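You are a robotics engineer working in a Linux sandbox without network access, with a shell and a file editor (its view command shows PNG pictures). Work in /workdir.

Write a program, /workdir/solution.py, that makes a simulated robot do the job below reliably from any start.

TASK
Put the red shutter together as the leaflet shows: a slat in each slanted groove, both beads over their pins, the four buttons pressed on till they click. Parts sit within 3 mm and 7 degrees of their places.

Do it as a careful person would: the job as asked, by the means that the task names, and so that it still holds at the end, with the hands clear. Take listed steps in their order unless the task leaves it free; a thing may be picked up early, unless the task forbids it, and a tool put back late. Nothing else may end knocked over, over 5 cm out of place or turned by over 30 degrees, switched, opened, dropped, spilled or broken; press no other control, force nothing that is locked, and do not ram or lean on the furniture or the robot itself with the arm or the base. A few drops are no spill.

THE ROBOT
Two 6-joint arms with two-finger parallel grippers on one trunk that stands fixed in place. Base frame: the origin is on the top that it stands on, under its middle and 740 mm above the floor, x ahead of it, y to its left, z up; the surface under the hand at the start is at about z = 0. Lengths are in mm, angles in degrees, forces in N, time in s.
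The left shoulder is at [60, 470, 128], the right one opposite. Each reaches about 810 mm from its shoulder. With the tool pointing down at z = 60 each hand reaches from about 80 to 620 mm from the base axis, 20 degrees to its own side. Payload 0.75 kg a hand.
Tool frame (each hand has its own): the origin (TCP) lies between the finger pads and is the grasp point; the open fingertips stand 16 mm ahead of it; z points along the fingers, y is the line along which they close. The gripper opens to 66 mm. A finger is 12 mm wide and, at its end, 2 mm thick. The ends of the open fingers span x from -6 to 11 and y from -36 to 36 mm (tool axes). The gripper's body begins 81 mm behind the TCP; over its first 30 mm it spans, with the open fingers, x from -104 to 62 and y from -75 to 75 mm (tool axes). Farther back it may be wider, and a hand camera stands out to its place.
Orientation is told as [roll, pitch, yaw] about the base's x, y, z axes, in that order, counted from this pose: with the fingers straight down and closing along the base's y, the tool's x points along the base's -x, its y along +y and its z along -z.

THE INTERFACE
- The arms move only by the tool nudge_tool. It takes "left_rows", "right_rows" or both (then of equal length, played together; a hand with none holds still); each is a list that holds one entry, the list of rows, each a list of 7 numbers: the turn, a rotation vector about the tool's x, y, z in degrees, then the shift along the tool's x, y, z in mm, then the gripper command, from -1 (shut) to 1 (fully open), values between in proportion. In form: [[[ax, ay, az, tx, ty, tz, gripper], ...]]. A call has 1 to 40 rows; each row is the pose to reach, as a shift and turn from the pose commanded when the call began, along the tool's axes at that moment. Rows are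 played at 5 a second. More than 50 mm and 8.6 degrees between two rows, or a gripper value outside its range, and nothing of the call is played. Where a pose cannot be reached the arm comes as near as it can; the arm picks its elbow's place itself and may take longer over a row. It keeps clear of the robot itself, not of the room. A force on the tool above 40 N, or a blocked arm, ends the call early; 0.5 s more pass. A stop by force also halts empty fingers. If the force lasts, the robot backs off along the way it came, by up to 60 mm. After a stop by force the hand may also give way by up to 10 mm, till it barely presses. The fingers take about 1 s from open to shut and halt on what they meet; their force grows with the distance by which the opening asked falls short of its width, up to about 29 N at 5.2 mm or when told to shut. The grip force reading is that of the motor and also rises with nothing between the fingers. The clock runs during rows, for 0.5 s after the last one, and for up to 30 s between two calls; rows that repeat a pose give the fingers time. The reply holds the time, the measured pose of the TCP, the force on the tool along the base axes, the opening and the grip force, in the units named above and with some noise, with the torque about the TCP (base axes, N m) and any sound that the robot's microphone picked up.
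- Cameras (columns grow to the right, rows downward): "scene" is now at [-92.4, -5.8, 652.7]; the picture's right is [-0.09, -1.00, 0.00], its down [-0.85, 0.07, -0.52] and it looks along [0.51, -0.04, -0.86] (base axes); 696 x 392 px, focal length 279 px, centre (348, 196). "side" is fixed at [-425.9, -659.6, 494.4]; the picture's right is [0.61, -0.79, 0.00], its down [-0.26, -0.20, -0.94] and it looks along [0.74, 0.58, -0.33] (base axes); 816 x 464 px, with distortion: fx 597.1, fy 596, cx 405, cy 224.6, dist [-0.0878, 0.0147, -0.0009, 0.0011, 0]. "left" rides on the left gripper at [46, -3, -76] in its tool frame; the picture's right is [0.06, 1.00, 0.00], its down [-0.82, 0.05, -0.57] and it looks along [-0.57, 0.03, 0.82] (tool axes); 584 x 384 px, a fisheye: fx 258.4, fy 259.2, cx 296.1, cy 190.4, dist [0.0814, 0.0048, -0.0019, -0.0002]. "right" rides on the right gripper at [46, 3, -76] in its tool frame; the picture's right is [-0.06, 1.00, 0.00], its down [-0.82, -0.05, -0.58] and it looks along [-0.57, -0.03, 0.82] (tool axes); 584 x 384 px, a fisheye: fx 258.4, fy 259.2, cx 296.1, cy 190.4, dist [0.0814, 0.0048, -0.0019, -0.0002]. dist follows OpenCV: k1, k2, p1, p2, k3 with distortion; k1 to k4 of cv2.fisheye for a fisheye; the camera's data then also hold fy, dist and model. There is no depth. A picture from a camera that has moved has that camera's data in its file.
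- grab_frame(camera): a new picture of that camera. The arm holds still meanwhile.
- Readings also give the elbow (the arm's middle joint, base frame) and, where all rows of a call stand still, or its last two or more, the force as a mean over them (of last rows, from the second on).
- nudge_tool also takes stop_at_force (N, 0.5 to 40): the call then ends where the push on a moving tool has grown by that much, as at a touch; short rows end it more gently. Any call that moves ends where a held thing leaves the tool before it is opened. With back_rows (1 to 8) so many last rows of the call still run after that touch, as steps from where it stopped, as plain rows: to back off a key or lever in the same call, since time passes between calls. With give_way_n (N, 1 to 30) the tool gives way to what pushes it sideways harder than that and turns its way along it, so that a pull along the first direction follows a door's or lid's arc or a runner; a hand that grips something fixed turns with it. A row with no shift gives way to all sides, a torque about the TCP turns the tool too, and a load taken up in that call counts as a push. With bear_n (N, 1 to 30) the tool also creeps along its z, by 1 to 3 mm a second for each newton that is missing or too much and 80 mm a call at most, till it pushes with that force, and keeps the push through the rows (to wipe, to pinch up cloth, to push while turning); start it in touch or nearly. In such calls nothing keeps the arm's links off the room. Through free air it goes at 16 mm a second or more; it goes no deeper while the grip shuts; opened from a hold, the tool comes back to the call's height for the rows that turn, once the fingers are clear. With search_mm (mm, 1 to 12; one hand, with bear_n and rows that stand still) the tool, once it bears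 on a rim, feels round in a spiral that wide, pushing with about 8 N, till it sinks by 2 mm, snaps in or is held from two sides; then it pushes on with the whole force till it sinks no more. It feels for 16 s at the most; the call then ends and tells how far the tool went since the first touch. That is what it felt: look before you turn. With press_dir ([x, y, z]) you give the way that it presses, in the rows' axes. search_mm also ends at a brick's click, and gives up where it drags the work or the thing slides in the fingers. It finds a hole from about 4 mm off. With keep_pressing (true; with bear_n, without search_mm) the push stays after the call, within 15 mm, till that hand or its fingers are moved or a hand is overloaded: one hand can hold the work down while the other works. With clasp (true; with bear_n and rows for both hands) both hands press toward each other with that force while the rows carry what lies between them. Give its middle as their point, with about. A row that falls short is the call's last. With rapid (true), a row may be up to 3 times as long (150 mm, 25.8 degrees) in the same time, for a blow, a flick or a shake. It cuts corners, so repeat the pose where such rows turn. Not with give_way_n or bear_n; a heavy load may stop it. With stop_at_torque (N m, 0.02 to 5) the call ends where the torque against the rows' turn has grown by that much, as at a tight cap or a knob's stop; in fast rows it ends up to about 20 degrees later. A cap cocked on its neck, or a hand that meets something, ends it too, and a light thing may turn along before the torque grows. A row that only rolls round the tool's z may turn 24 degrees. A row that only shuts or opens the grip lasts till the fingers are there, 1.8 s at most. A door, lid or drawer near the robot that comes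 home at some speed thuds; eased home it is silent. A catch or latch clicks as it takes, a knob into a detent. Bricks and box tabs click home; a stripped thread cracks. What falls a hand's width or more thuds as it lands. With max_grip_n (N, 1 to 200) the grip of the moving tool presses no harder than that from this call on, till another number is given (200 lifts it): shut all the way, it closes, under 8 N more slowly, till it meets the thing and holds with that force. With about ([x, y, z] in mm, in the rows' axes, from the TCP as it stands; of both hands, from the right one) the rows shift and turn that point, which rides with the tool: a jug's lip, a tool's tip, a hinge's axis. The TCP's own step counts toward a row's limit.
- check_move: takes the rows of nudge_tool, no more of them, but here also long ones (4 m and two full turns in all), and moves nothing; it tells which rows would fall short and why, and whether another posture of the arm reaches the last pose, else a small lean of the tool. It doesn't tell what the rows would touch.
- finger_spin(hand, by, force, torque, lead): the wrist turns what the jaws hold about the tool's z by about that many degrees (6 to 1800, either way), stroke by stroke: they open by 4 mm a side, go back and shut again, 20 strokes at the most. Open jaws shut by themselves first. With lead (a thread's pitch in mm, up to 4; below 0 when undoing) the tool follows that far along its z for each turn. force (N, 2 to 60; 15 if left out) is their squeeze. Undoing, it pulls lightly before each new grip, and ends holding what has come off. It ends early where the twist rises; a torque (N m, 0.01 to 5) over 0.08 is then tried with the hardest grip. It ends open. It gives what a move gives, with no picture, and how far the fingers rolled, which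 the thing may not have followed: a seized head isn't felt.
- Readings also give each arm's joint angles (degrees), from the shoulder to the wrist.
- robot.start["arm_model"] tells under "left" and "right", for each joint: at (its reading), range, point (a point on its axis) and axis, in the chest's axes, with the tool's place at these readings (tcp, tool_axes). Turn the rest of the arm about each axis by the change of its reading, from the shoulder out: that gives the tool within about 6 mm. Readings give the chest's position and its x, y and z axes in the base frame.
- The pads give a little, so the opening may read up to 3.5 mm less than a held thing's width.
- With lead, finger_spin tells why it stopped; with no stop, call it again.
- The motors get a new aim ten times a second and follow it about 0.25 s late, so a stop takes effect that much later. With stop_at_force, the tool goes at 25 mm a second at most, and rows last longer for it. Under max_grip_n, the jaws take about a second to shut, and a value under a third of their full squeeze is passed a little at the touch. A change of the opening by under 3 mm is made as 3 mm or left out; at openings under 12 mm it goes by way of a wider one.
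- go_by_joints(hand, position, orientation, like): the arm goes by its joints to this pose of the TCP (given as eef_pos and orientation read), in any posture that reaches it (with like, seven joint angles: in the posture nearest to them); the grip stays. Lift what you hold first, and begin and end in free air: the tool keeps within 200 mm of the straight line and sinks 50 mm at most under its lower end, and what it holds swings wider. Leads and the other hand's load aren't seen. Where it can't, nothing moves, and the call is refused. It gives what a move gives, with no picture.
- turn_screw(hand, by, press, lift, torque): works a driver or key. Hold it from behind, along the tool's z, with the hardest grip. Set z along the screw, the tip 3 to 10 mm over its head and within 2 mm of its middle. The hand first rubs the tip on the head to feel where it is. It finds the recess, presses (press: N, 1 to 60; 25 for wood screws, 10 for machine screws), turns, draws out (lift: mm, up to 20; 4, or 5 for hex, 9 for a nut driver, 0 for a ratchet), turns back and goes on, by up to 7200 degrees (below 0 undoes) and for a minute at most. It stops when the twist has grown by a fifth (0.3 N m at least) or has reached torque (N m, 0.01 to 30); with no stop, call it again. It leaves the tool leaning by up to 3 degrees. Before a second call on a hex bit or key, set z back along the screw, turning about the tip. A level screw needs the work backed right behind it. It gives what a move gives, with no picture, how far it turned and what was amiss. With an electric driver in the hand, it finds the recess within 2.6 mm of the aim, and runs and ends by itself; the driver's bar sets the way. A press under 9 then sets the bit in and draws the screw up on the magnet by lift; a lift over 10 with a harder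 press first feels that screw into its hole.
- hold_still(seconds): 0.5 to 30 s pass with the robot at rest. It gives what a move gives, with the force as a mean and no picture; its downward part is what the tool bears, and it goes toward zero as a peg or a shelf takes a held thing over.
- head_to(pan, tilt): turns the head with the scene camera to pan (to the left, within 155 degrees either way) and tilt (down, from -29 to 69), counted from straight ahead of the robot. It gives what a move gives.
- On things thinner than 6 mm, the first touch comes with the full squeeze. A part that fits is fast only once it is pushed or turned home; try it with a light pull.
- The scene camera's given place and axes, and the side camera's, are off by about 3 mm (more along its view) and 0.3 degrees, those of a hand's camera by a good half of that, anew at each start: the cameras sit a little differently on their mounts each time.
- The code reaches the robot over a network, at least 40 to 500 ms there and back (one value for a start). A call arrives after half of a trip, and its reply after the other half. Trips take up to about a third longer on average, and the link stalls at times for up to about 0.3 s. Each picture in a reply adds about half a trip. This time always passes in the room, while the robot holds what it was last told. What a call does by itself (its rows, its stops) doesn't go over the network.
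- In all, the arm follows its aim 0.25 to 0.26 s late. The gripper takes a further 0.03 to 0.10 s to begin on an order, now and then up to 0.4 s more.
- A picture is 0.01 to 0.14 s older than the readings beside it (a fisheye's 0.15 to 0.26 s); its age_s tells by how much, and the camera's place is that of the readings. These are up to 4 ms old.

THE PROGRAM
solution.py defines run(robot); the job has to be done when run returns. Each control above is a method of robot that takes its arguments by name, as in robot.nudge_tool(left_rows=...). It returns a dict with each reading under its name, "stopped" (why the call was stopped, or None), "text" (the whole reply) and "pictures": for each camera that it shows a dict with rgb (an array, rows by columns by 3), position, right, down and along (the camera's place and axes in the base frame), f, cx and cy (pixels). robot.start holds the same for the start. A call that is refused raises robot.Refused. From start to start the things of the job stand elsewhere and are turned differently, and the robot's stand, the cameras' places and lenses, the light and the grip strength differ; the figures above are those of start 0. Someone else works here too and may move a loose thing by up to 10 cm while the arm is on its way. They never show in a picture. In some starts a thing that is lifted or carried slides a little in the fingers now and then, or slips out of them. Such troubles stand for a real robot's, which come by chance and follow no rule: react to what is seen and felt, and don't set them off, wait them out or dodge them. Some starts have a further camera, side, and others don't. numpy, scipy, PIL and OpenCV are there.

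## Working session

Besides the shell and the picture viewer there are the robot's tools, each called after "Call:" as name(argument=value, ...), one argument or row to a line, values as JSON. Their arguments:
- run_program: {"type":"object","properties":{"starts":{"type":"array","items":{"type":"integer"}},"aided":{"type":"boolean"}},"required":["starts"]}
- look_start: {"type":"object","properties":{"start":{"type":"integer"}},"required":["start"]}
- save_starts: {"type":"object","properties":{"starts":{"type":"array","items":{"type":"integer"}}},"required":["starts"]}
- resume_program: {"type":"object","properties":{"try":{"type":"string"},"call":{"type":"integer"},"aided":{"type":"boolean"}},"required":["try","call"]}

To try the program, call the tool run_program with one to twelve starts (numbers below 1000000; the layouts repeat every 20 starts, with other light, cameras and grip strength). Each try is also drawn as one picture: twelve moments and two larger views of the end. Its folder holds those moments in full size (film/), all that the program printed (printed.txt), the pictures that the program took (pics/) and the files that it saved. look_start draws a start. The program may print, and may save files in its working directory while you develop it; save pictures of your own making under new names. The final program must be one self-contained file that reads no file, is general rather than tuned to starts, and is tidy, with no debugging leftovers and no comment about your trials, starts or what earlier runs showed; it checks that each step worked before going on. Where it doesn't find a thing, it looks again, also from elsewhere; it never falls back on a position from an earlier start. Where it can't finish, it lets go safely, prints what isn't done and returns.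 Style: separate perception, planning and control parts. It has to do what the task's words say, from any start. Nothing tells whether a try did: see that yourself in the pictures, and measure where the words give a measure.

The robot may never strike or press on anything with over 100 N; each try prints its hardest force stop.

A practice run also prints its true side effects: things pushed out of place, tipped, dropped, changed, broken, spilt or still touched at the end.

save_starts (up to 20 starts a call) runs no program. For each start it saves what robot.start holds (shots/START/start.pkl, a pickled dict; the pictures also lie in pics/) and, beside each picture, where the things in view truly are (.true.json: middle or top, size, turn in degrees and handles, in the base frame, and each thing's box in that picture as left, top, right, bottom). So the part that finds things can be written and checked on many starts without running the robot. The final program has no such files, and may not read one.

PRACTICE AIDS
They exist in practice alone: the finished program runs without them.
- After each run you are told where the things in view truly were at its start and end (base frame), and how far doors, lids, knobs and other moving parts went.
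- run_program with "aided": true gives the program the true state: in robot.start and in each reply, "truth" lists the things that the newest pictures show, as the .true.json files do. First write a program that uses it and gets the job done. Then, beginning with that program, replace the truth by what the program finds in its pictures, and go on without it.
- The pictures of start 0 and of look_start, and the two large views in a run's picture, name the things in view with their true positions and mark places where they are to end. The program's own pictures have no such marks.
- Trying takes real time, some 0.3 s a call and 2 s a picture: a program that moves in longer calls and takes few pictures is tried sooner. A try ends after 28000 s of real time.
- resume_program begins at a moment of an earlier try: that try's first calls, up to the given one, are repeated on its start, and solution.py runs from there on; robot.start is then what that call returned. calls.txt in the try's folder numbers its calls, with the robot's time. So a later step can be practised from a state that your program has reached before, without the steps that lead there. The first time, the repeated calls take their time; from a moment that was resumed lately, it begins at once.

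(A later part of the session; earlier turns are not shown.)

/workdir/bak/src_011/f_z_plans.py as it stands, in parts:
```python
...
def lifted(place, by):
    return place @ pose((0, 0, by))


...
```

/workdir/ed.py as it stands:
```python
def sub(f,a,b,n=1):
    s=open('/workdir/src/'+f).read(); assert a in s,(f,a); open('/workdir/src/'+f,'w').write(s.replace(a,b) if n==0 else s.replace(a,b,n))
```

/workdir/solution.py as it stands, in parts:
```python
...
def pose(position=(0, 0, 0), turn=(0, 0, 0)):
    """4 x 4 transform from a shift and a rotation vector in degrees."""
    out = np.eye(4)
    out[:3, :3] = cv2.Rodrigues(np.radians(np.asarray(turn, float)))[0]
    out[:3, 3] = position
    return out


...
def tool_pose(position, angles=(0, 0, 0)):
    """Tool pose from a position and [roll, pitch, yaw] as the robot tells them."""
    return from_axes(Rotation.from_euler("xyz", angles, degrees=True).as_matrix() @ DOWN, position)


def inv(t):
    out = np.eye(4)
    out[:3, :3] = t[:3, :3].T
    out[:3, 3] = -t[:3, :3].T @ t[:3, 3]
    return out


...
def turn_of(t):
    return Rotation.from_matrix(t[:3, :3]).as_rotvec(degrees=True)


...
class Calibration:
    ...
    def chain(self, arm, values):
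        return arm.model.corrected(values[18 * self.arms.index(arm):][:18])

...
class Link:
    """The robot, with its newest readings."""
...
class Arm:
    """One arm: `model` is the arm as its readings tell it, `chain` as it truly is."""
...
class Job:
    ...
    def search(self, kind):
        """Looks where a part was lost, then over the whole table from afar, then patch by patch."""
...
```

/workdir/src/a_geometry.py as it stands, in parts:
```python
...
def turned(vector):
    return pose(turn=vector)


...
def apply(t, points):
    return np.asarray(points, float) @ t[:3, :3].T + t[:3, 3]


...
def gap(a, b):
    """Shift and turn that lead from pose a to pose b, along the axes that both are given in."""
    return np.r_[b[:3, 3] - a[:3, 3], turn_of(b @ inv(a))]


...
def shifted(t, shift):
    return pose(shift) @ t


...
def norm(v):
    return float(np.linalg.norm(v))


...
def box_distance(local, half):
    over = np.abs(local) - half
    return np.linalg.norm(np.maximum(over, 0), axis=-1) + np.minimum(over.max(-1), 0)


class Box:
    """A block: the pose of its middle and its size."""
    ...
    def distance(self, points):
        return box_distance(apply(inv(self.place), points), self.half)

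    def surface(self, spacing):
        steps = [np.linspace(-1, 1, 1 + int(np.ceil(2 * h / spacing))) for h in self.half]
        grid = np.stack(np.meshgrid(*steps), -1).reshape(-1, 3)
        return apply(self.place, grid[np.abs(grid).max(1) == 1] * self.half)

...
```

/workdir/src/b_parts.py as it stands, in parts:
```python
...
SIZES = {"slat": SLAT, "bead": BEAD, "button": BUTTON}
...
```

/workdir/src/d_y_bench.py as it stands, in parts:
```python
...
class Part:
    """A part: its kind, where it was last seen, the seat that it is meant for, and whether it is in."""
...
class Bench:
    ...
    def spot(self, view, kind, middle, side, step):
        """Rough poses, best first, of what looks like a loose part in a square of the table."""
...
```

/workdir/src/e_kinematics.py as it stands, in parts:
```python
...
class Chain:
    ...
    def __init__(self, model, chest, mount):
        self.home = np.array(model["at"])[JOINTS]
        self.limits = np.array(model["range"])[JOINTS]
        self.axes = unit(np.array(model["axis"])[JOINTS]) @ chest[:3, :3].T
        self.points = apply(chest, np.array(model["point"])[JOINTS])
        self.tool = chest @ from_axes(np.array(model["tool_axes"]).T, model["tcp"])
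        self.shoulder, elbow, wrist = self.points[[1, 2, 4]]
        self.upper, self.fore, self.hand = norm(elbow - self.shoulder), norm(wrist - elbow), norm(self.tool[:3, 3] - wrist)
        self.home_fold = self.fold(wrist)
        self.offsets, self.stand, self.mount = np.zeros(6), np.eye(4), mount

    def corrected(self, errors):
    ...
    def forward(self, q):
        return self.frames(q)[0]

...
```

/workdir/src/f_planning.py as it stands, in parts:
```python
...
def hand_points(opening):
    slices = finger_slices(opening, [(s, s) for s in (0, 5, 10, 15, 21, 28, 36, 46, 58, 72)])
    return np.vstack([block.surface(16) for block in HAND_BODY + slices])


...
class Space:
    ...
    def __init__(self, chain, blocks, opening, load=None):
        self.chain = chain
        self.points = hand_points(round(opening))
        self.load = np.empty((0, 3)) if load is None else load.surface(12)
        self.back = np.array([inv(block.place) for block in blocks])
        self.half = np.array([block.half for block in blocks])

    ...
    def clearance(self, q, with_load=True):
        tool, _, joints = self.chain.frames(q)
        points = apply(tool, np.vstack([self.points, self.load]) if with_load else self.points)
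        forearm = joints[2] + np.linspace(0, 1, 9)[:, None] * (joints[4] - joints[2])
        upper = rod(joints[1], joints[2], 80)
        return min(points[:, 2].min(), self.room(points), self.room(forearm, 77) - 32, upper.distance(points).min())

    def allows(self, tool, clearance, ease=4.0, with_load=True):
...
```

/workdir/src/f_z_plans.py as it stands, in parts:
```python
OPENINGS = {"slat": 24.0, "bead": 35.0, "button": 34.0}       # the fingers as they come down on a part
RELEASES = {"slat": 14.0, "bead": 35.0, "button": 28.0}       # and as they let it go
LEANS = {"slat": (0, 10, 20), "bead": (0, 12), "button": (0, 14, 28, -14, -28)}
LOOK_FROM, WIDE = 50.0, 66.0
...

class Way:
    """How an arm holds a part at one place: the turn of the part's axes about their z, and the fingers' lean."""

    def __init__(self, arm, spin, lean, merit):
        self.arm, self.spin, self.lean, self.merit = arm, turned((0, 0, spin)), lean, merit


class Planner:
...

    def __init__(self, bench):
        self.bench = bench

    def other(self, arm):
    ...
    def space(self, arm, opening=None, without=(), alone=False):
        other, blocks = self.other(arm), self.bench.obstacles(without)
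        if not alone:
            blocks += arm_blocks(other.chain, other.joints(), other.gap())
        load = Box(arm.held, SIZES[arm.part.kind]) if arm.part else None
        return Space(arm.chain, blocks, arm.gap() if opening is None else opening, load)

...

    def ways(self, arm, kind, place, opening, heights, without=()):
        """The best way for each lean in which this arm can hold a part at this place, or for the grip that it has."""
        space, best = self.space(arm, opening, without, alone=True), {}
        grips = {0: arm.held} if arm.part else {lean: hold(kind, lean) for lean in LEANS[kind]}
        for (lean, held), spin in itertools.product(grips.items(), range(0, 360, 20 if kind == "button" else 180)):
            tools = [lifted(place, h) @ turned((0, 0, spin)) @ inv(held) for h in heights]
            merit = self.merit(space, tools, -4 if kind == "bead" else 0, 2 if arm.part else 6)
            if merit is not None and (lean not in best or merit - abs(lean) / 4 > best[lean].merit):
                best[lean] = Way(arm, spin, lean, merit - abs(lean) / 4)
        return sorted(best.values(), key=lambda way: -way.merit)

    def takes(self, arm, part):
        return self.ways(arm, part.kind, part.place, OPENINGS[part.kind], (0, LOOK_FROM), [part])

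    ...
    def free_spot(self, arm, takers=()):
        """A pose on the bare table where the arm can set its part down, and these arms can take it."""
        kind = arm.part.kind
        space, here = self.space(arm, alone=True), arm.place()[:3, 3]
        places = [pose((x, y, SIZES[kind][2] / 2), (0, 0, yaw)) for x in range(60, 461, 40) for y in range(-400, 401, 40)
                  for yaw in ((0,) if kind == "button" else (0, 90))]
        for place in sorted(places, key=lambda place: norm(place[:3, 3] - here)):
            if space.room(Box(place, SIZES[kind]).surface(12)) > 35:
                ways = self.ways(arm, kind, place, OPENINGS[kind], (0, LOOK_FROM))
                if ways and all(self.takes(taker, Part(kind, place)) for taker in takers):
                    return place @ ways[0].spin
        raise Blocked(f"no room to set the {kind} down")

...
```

View /workdir/v/a.png

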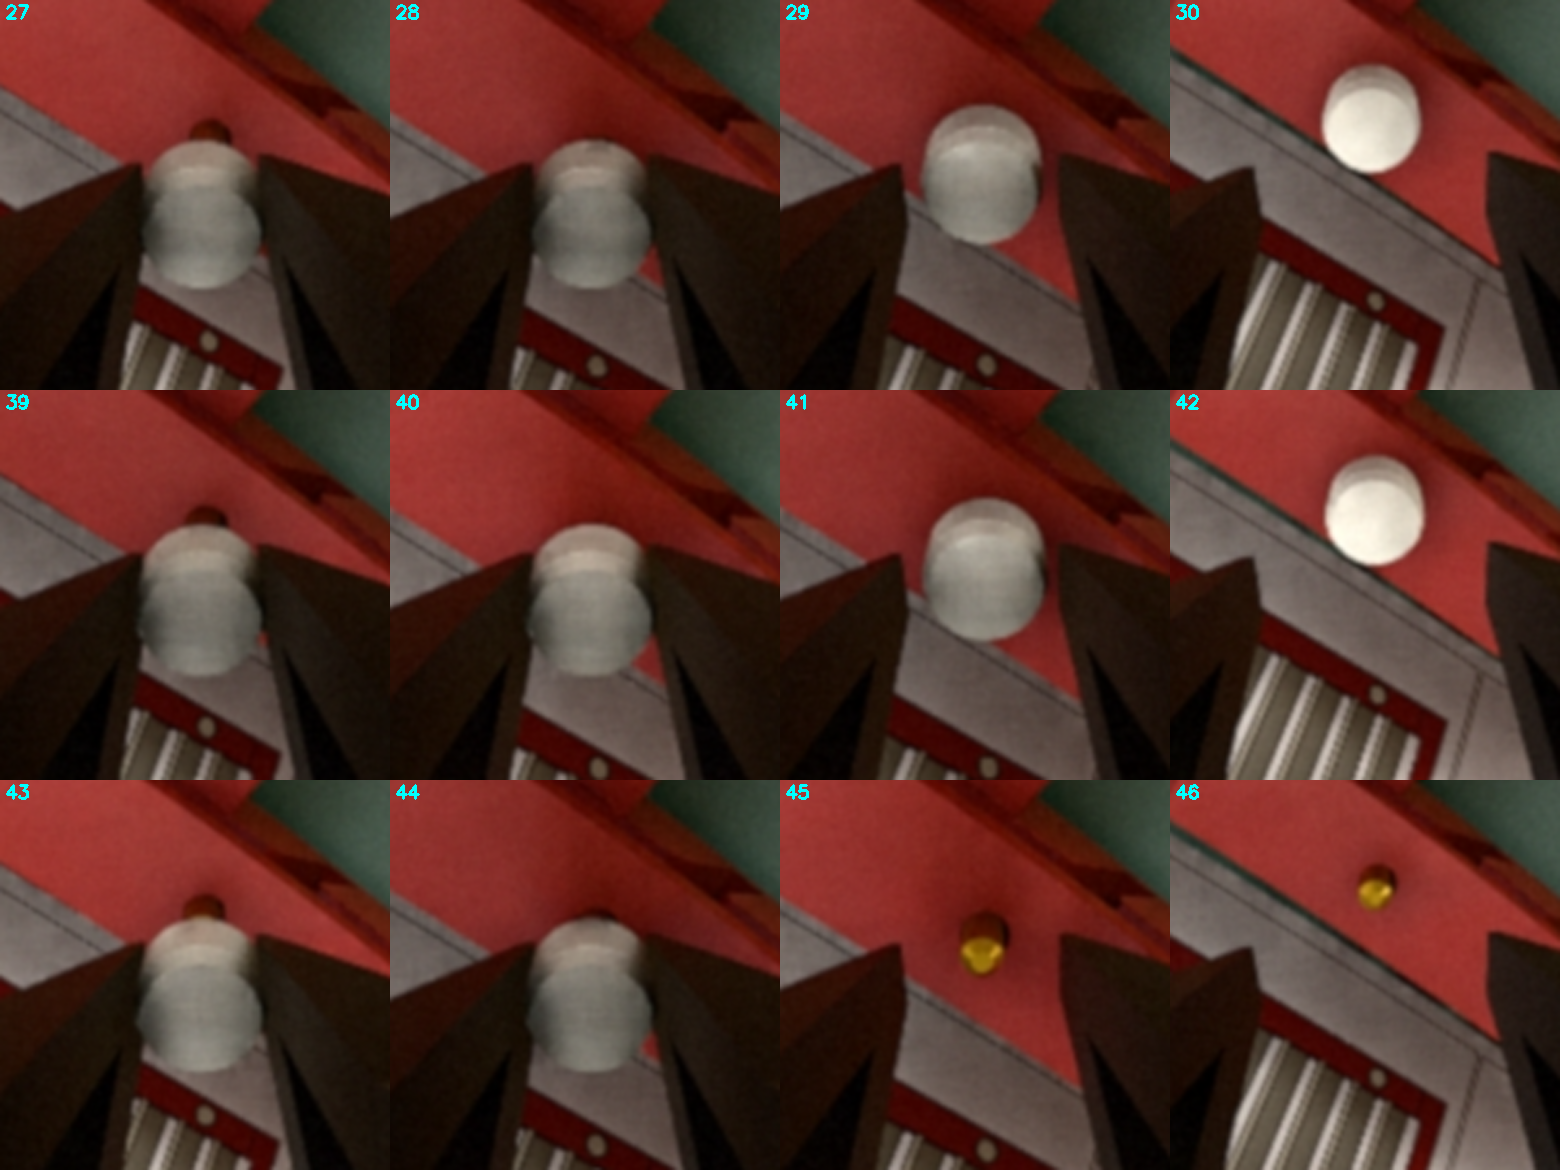

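View /workdir/v/c.png

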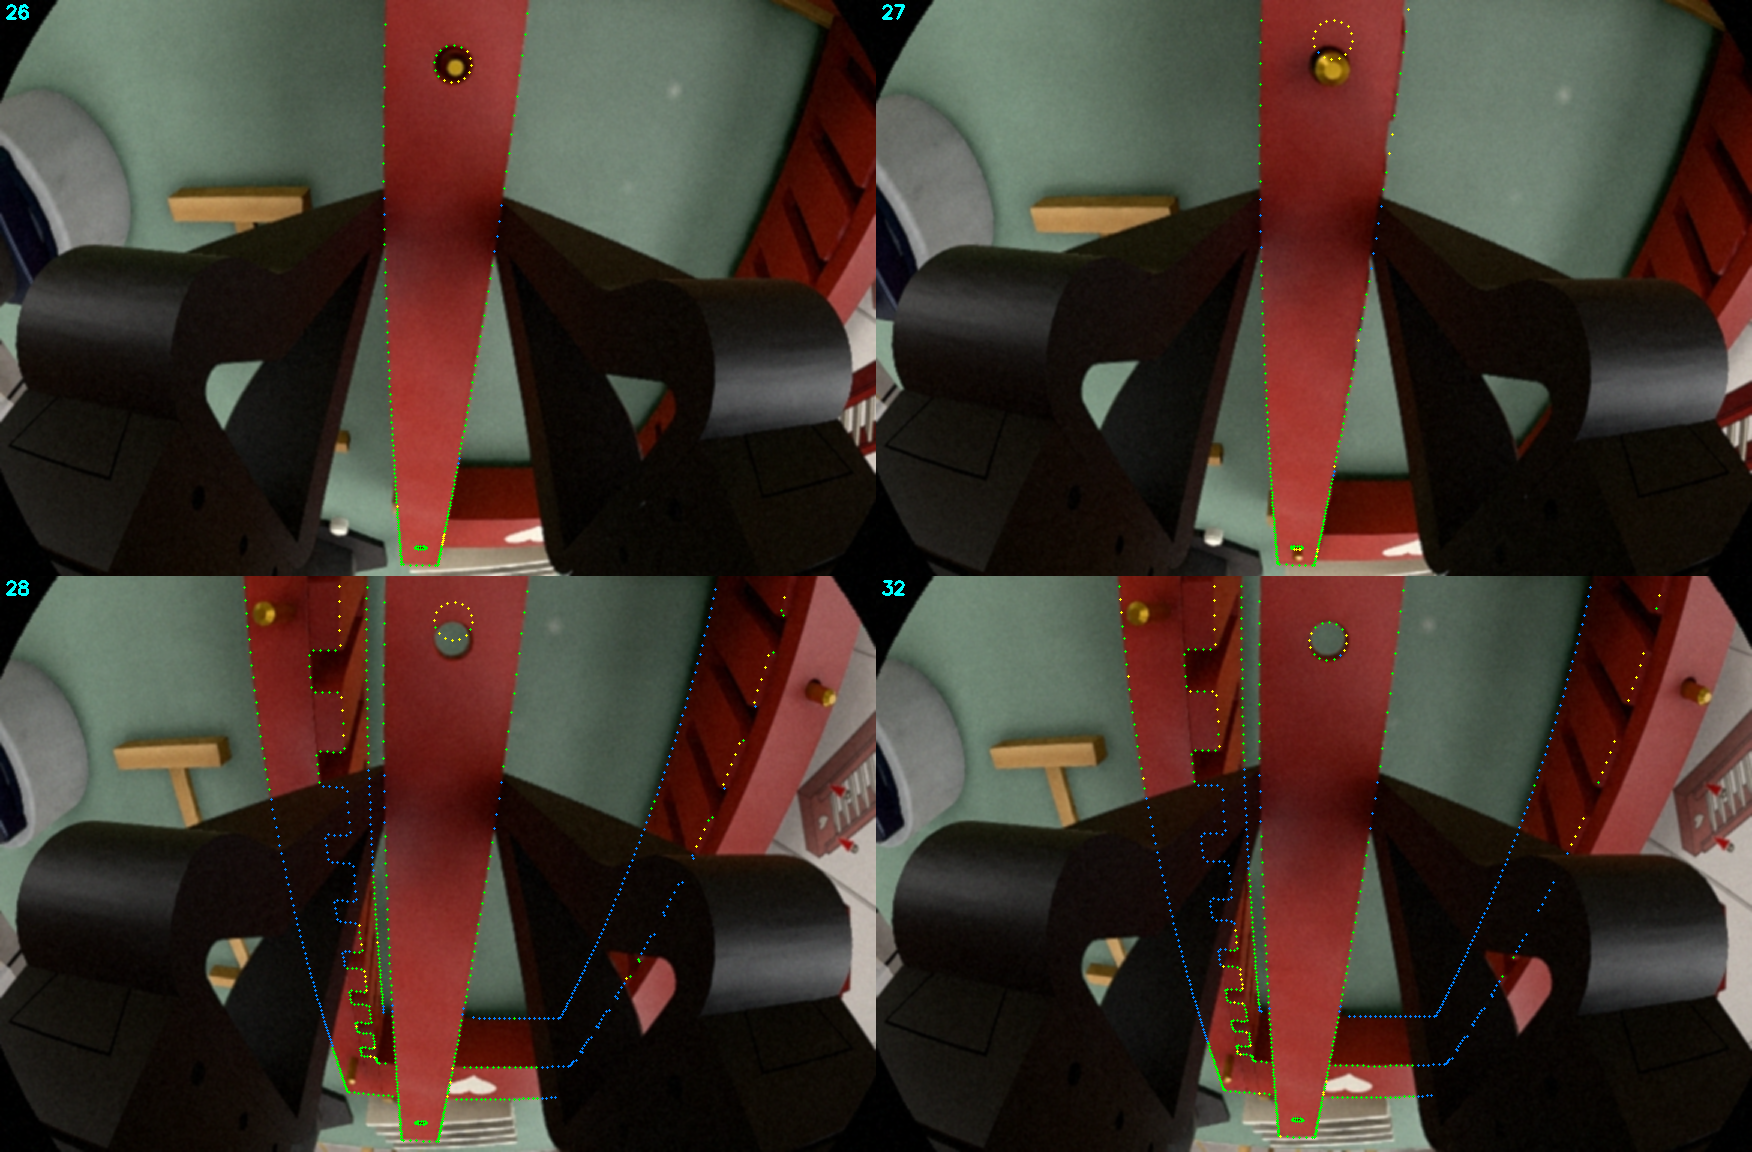

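```bash
cd /workdir
cat > exp13.py <<'E'
import re
def go(robot):
    L=Link(robot); arm=Arm(L,'right'); S=arm.chain.shoulder*[1,1,0]
    def short(tools,g):
        rows=[]
        for t in tools:
            s=inv(arm.aim)@t; rows.append([*turn_of(s).tolist(),*s[:3,3].tolist(),g/33-1])
        t=robot.check_move(right_rows=[rows])['text']
        m=re.search(r'row 2: ([^;]*); short by ([\d.]+)',t)
        return ('r1' if 'row 1:' in t else float(m.group(2)) if m else 0),(m.group(1) if m else '')
    whys=set()
    for z,lean,spin,g in ((3,0,0,34),(3,0,180,34),(3,0,90,34),(3,0,0,66),(3,0,0,0),(3,-28,0,34),(3,-55,0,34),(3,28,180,34),(40,0,0,34),(70,0,0,34),(95,0,0,34)):
        out=[]
        for b in (0,15,30,45,60,75,90,105):
            R=pose(S,(0,0,b))
            tool=lambda r: R@pose((r,0,z),(0,0,spin))@pose(turn=(0,-lean,0))@tool_pose((0,0,0))@pose((-2,0,-16))
            s,why=short([tool(230),tool(80)],g); whys.add(why)
            out.append(s if s=='r1' else '%d(%d,%d)'%(80+s,(80+s)*np.cos(np.radians(b)),(80+s)*np.sin(np.radians(b))))
        print(z,lean,spin,g,*out)
    print(whys)
E
cat src/*.py hooks.py exp13.py > solution.py; python -c "import solution"
```

```text
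(no output)
```

Call:
run_program(
  starts=[5],
)

```text
start 5: the program ran to its end; ended at 14 s after 88 calls; force stops 0; side effects: none; picture: runs/018_start5/film.png
truly, at the start (base frame, mm): shutter slat middle [270.0, 324.0, 24.0], turned -90.0 degrees; shutter slat middle [261.0, 291.0, 24.0], turned -90.0 degrees; shutter slat middle [253.0, 259.0, 24.0], turned -90.0 degrees; shutter slat middle [244.0, 226.0, 24.0], turned -90.0 degrees; shutter slat middle [236.0, 193.0, 24.0], turned -90.0 degrees; shutter slat middle [270.0, -382.0, 24.0], turned -90.0 degrees; shutter slat middle [279.0, -415.0, 24.0], turned -90.0 degrees; shutter slat middle [288.0, -448.0, 24.0], turned -90.0 degrees; shutter slat middle [297.0, -481.0, 24.0], turned -90.0 degrees; cover bead middle [91.0, -102.0, 17.0], turned -89.0 degrees; cover bead middle [140.0, -101.0, 17.0], turned -89.0 degrees; wooden button middle [-38.0, -97.0, 8.0], turned -52.0 degrees; wooden button middle [117.0, 274.0, 8.0], turned -34.0 degrees; wooden button middle [248.0, -316.0, 8.0], turned 166.0 degrees; wooden button middle [117.0, -369.0, 8.0], turned -14.0 degrees; red shutter frame middle [290.0, -80.0, 40.0], turned -90.0 degrees
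truly, at the end (base frame, mm): shutter slat middle [270.0, 324.0, 24.0], turned -90.0 degrees; shutter slat middle [261.0, 291.0, 24.0], turned -90.0 degrees; shutter slat middle [253.0, 259.0, 24.0], turned -90.0 degrees; shutter slat middle [244.0, 226.0, 24.0], turned -90.0 degrees; shutter slat middle [236.0, 193.0, 24.0], turned -90.0 degrees; shutter slat middle [270.0, -382.0, 24.0], turned -90.0 degrees; shutter slat middle [279.0, -415.0, 24.0], turned -90.0 degrees; shutter slat middle [288.0, -448.0, 24.0], turned -90.0 degrees; shutter slat middle [297.0, -481.0, 24.0], turned -90.0 degrees; cover bead middle [91.0, -102.0, 17.0], turned -89.0 degrees; cover bead middle [140.0, -101.0, 17.0], turned -89.0 degrees; wooden button middle [-38.0, -97.0, 8.0], turned -52.0 degrees; wooden button middle [117.0, 274.0, 8.0], turned -34.0 degrees; wooden button middle [248.0, -316.0, 8.0], turned 166.0 degrees; wooden button middle [117.0, -369.0, 8.0], turned -14.0 degrees; red shutter frame middle [290.0, -80.0, 40.0], turned -90.0 degrees
3 0 0 34 135(135,0) 134(129,34) 131(113,65) 134(94,94) 134(67,116) 129(33,124) 131(0,131) 131(-33,126)
3 0 180 34 r1 r1 r1 r1 r1 r1 r1 r1
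3 0 90 34 170(170,0) 174(168,45) 177(153,88) 176(124,124) 171(85,148) 165(42,159) 169(0,169) r1
3 0 0 66 135(135,0) 134(129,34) 131(113,65) 134(94,94) 134(67,116) 129(33,124) 131(0,131) 131(-33,126)
3 0 0 0 135(135,0) 134(129,34) 131(113,65) 134(94,94) 134(67,116) 129(33,124) 131(0,131) 131(-33,126)
3 -28 0 34 106(106,0) 107(103,27) 105(90,52) 106(74,74) 105(52,90) 102(26,98) 103(0,103) 103(-26,99)
3 -55 0 34 89(89,0) 91(87,23) 87(75,43) 89(62,62) 89(44,77) 83(21,80) 86(0,86) 86(-22,83)
3 28 180 34 r1 r1 r1 r1 r1 r1 r1 r1
40 0 0 34 126(126,0) 124(119,32) 121(104,60) 124(87,87) 123(61,106) 119(30,114) 122(0,122) 122(-31,117)
70 0 0 34 120(120,0) 120(115,31) 118(102,58) 119(84,84) 119(59,103) 114(29,110) 116(0,116) 115(-29,111)
95 0 0 34 80(80,0) 80(77,20) 80(69,39) 80(56,56) 80(40,69) 80(20,77) 80(0,80) 80(-20,77)
{'', "the arm would meet the robot's body"}
END real 15 cpu 0
```

```bash
cd /workdir; cat > exp13.py <<'E'
import re
def go(robot):
    L=Link(robot); arm=Arm(L,'right'); S=arm.chain.shoulder*[1,1,0]
    def short(tools,g=34):
        rows=[]
        for t in tools:
            s=inv(arm.aim)@t; rows.append([*turn_of(s).tolist(),*s[:3,3].tolist(),g/33-1])
        return robot.check_move(right_rows=[rows])['text'][:260]
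    R=pose(S,(0,0,60))
    for lean in (0,-28,-55):
        tool=lambda r,z: R@pose((r,0,z))@pose(turn=(0,-lean,0))@tool_pose((0,0,0))@pose((-2,0,-16))
        print(lean,'A',short([tool(230,3),tool(80,3)]))
        print(lean,'B',short([tool(230,3),tool(116,3)]))
        print(lean,'C',short([tool(230,150),tool(116,150),tool(116,3)]))
        print(lean,'D',short([tool(230,3)]+[tool(r,3) for r in range(160,99,-5)]))
E
cat src/*.py hooks.py exp13.py > solution.py; python -c "import solution"
```

```text
(no output)
```

Call:
run_program(
  starts=[5],
)

```text
start 5: the program ran to its end; ended at 2 s after 12 calls; force stops 0; side effects: none; picture: runs/019_start5/film.png
truly, at the start (base frame, mm): shutter slat middle [270.0, 324.0, 24.0], turned -90.0 degrees; shutter slat middle [261.0, 291.0, 24.0], turned -90.0 degrees; shutter slat middle [253.0, 259.0, 24.0], turned -90.0 degrees; shutter slat middle [244.0, 226.0, 24.0], turned -90.0 degrees; shutter slat middle [236.0, 193.0, 24.0], turned -90.0 degrees; shutter slat middle [270.0, -382.0, 24.0], turned -90.0 degrees; shutter slat middle [279.0, -415.0, 24.0], turned -90.0 degrees; shutter slat middle [288.0, -448.0, 24.0], turned -90.0 degrees; shutter slat middle [297.0, -481.0, 24.0], turned -90.0 degrees; cover bead middle [91.0, -102.0, 17.0], turned -89.0 degrees; cover bead middle [140.0, -101.0, 17.0], turned -89.0 degrees; wooden button middle [-38.0, -97.0, 8.0], turned -52.0 degrees; wooden button middle [117.0, 274.0, 8.0], turned -34.0 degrees; wooden button middle [248.0, -316.0, 8.0], turned 166.0 degrees; wooden button middle [117.0, -369.0, 8.0], turned -14.0 degrees; red shutter frame middle [290.0, -80.0, 40.0], turned -90.0 degrees
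truly, at the end (base frame, mm): shutter slat middle [270.0, 324.0, 24.0], turned -90.0 degrees; shutter slat middle [261.0, 291.0, 24.0], turned -90.0 degrees; shutter slat middle [253.0, 259.0, 24.0], turned -90.0 degrees; shutter slat middle [244.0, 226.0, 24.0], turned -90.0 degrees; shutter slat middle [236.0, 193.0, 24.0], turned -90.0 degrees; shutter slat middle [270.0, -382.0, 24.0], turned -90.0 degrees; shutter slat middle [279.0, -415.0, 24.0], turned -90.0 degrees; shutter slat middle [288.0, -448.0, 24.0], turned -90.0 degrees; shutter slat middle [297.0, -481.0, 24.0], turned -90.0 degrees; cover bead middle [91.0, -102.0, 17.0], turned -89.0 degrees; cover bead middle [140.0, -101.0, 17.0], turned -89.0 degrees; wooden button middle [-38.0, -97.0, 8.0], turned -52.0 degrees; wooden button middle [117.0, 274.0, 8.0], turned -34.0 degrees; wooden button middle [248.0, -316.0, 8.0], turned 166.0 degrees; wooden button middle [117.0, -369.0, 8.0], turned -14.0 degrees; red shutter frame middle [290.0, -80.0, 40.0], turned -90.0 degrees
0 A right hand would fall short: row 2 (row 2: the arm would meet the robot's body; short by 54.0 mm and 0.0 degrees; no clear posture reaches the last pose from here)
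0 B right hand would fall short: row 2 (row 2: the arm would meet the robot's body; short by 18.0 mm and 0.0 degrees; no clear posture reaches the last pose from here; it does with the tool turned by [-29.0, -8.0, 0.0] degrees about the base axes)
0 C right hand would fall short: row 3 (row 3: the arm would meet the robot's body; short by 81.0 mm and 0.0 degrees; no clear posture reaches the last pose from here; it does with the tool turned by [-29.0, -8.0, 0.0] degrees about the base axes)
0 D right hand would fall short: row 8, 9, 10, 11, 12, 13, 14 (row 8: the arm would meet the robot's body; short by 3.0 mm and 0.0 degrees; no clear posture reaches the last pose from here)
-28 A right hand would fall short: row 2 (row 2: the arm would meet the robot's body; short by 25.0 mm and 0.0 degrees; no clear posture reaches the last pose from here)
-28 B every row is in reach
-28 C right hand would fall short: row 3 (row 3: the arm would meet the robot's body; short by 76.0 mm and 0.0 degrees; another posture of the arm reaches the last pose)
-28 D right hand would fall short: row 14 (row 14: the arm would meet the robot's body; short by 6.0 mm and 0.0 degrees; no clear posture reaches the last pose from here; it does with the tool turned by [-26.0, 15.0, 0.0] degrees about the base axes)
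-55 A right hand would fall short: row 2 (row 2: the arm would meet the robot's body; short by 9.0 mm and 0.0 degrees; no clear posture reaches the last pose from here; it does with the tool turned by [-13.0, 8.0, 0.0] degrees about the base axes)
-55 B every row is in reach
-55 C every row is in reach
-55 D every row is in reach
END real 2 cpu 0
```

```bash
cd /workdir; cat > exp13.py <<'E'
import re
def go(robot):
    L=Link(robot); arm=Arm(L,'right'); S=arm.chain.shoulder*[1,1,0]
    def short(tools,g=34):
        rows=[]
        for t in tools:
            s=inv(arm.aim)@t; rows.append([*turn_of(s).tolist(),*s[:3,3].tolist(),g/33-1])
        t=robot.check_move(right_rows=[rows])['text']
        m=re.search(r'\(row (\d+): ([^;]*)',t)
        return (int(m.group(1)),m.group(2)) if m else (len(rows)+1,'')
    R=pose(S,(0,0,45)); rs=list(range(190,79,-3))
    print('z:',3,15,30,45,60,75,90,105,120,150)
    for lean,spin in ((0,0),(-14,0),(-28,0),(-35,0),(-42,0),(14,0),(0,45),(0,90),(0,135),(28,135),(42,140)):
        out=[]
        for z in (3,15,30,45,60,75,90,105,120,150):
            tool=lambda r,z: R@pose((r,0,z),(0,0,spin))@pose(turn=(0,-lean,0))@tool_pose((0,0,0))@pose((-2,0,-16))
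            k,why=short([tool(250,z)]+[tool(r,z) for r in rs])
            out.append('r1' if k==1 else '%d%s'%(([250]+rs)[k-2],'' if 'body' in why else '*'))
        print(lean,spin,*out)
E
cat src/*.py hooks.py exp13.py > solution.py; python -c "import solution"
```

```text
(no output)
```

Call:
run_program(
  starts=[5],
)

```text
start 5: the program ran to its end; ended at 18 s after 110 calls; force stops 0; side effects: none; picture: runs/020_start5/film.png
truly, at the start (base frame, mm): shutter slat middle [270.0, 324.0, 24.0], turned -90.0 degrees; shutter slat middle [261.0, 291.0, 24.0], turned -90.0 degrees; shutter slat middle [253.0, 259.0, 24.0], turned -90.0 degrees; shutter slat middle [244.0, 226.0, 24.0], turned -90.0 degrees; shutter slat middle [236.0, 193.0, 24.0], turned -90.0 degrees; shutter slat middle [270.0, -382.0, 24.0], turned -90.0 degrees; shutter slat middle [279.0, -415.0, 24.0], turned -90.0 degrees; shutter slat middle [288.0, -448.0, 24.0], turned -90.0 degrees; shutter slat middle [297.0, -481.0, 24.0], turned -90.0 degrees; cover bead middle [91.0, -102.0, 17.0], turned -89.0 degrees; cover bead middle [140.0, -101.0, 17.0], turned -89.0 degrees; wooden button middle [-38.0, -97.0, 8.0], turned -52.0 degrees; wooden button middle [117.0, 274.0, 8.0], turned -34.0 degrees; wooden button middle [248.0, -316.0, 8.0], turned 166.0 degrees; wooden button middle [117.0, -369.0, 8.0], turned -14.0 degrees; red shutter frame middle [290.0, -80.0, 40.0], turned -90.0 degrees
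truly, at the end (base frame, mm): shutter slat middle [270.0, 324.0, 24.0], turned -90.0 degrees; shutter slat middle [261.0, 291.0, 24.0], turned -90.0 degrees; shutter slat middle [253.0, 259.0, 24.0], turned -90.0 degrees; shutter slat middle [244.0, 226.0, 24.0], turned -90.0 degrees; shutter slat middle [236.0, 193.0, 24.0], turned -90.0 degrees; shutter slat middle [270.0, -382.0, 24.0], turned -90.0 degrees; shutter slat middle [279.0, -415.0, 24.0], turned -90.0 degrees; shutter slat middle [288.0, -448.0, 24.0], turned -90.0 degrees; shutter slat middle [297.0, -481.0, 24.0], turned -90.0 degrees; cover bead middle [91.0, -102.0, 17.0], turned -89.0 degrees; cover bead middle [140.0, -101.0, 17.0], turned -89.0 degrees; wooden button middle [-38.0, -97.0, 8.0], turned -52.0 degrees; wooden button middle [117.0, 274.0, 8.0], turned -34.0 degrees; wooden button middle [248.0, -316.0, 8.0], turned 166.0 degrees; wooden button middle [117.0, -369.0, 8.0], turned -14.0 degrees; red shutter frame middle [290.0, -80.0, 40.0], turned -90.0 degrees
z: 3 15 30 45 60 75 90 105 120 150
0 0 133 133 124 121 121 118 88 82* 82* 82*
-14 0 115 115 115 115 118 118 82* 82* 82* 82*
-28 0 106 109 115 115 115 115 82* 82* 82* 82*
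-35 0 100 106 115 115 115 115 82* 82* 82* 82*
-42 0 97 103 115 115 115 115 82* 82* 82* 82*
14 0 250 148 142 133 124 121 91 82* 82* 82*
0 45 166 166 154 151 145 139 103 91 82* 82*
0 90 175 172 169 163 157 151 109 97 85 82*
0 135 175 175 169 160 151 142 94 85 82* 82*
28 135 142 142 142 142 142 142 97 85 82* 82*
42 140 r1 r1 r1 r1 r1 r1 r1 r1 r1 r1
END real 24 cpu 1
```

```bash
cd /workdir
python - <<'E'
from ed import sub
# keep-out
sub('e_kinematics.py','''        self.offsets, self.stand, self.mount = np.zeros(6), np.eye(4), mount
''','''        self.offsets, self.stand, self.mount, self.as_read = np.zeros(6), np.eye(4), mount, self
''')
sub('f_planning.py','''        return min(points[:, 2].min(), self.room(points), self.room(forearm, 77) - 32, upper.distance(points).min())
''','''        least = min(points[:, 2].min(), self.room(points), self.room(forearm, 77) - 32, upper.distance(points).min())
        return min(least, self.leeway(q)) if norm(tool[:3, 3] - self.chain.shoulder) < 300 else least

    def leeway(self, q):
        """How far the hand is from the ring round the arm's foot that the robot keeps it out of."""
        x, y, z = (apply(self.chain.as_read.forward(q), hand_points(66)) - self.chain.shoulder * [1, 1, 0]).T
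        return box_distance(np.c_[np.hypot(x, y), z - 63], np.array([115, 25])).min()
''')
sub('f_z_plans.py','(0, 14, 28, -14, -28)}','(0, 14, 28, -14, -28, -40)}')
sub('f_z_plans.py','''class Way:''','''def backed(tool, by=LOOK_FROM):
    return tool @ pose((0, 0, -by))


class Way:''')
sub('f_z_plans.py','''    def __init__(self, bench):
        self.bench = bench
''','''    def __init__(self, bench):
        self.bench, self.failed = bench, []         # failed: the tool's poses in grips that came to nothing
''')
sub('f_z_plans.py','''    def ways(self, arm, kind, place, opening, heights, without=()):''','''    def ways(self, arm, kind, place, opening, heights=None, without=()):''')
sub('f_z_plans.py','''or for the grip that it has."""''','''or for the grip that it has.

        The hand has to get there from these heights, or else along its fingers."""''')
sub('f_z_plans.py','''            tools = [lifted(place, h) @ turned((0, 0, spin)) @ inv(held) for h in heights]
''','''            tool = place @ turned((0, 0, spin)) @ inv(held)
            if any(norm(gap(tool, other)) < 12 for other in self.failed):
                continue
            tools = [shifted(tool, place[:3, 2] * h) for h in heights] if heights else [tool, backed(tool)]
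''')
sub('f_z_plans.py','OPENINGS[part.kind], (0, LOOK_FROM), [part])','OPENINGS[part.kind], without=[part])')
sub('f_z_plans.py','''        for place in sorted(places, key=lambda place: norm(place[:3, 3] - here)):
            if space.room(Box(place, SIZES[kind]).surface(12)) > 35:
                ways = self.ways(arm, kind, place, OPENINGS[kind], (0, LOOK_FROM))
                if ways and all(self.takes(taker, Part(kind, place)) for taker in takers):
                    return place @ ways[0].spin
''','''        rooms = [space.room(Box(place, SIZES[kind]).surface(12), 50) for place in places]
        for room, place in sorted(zip(rooms, places), key=lambda spot: norm(spot[1][:3, 3] - here) - 12 * spot[0]):
            ways = room > 8 and self.ways(arm, kind, place, OPENINGS[kind], (6, LOOK_FROM))
            if ways and all(self.takes(taker, Part(kind, place), 0) for taker in takers):
                return place @ ways[0].spin
''')
E
sed -n '/def ways/,/def options/p' src/f_z_plans.py
```

```text
    def ways(self, arm, kind, place, opening, heights=None, without=()):
        """The best way for each lean in which this arm can hold a part at this place, or for the grip that it has.

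        The hand has to get there from these heights, or else along its fingers."""
        space, best = self.space(arm, opening, without, alone=True), {}
        grips = {0: arm.held} if arm.part else {lean: hold(kind, lean) for lean in LEANS[kind]}
        for (lean, held), spin in itertools.product(grips.items(), range(0, 360, 20 if kind == "button" else 180)):
            tool = place @ turned((0, 0, spin)) @ inv(held)
            if any(norm(gap(tool, other)) < 12 for other in self.failed):
                continue
            tools = [shifted(tool, place[:3, 2] * h) for h in heights] if heights else [tool, backed(tool)]
            merit = self.merit(space, tools, -4 if kind == "bead" else 0, 2 if arm.part else 6)
            if merit is not None and (lean not in best or merit - abs(lean) / 4 > best[lean].merit):
                best[lean] = Way(arm, spin, lean, merit - abs(lean) / 4)
        return sorted(best.values(), key=lambda way: -way.merit)

    def takes(self, arm, part):
        return self.ways(arm, part.kind, part.place, OPENINGS[part.kind], without=[part])

    def puts(self, arm, kind, seat):
        heights = {"slat": (24, 58), "bead": (3, 35), "button": (0, 30)}[kind]
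        return self.ways(arm, kind, self.bench.frame @ seat, RELEASES[kind], heights)

    def options(self, kind, seats):
```

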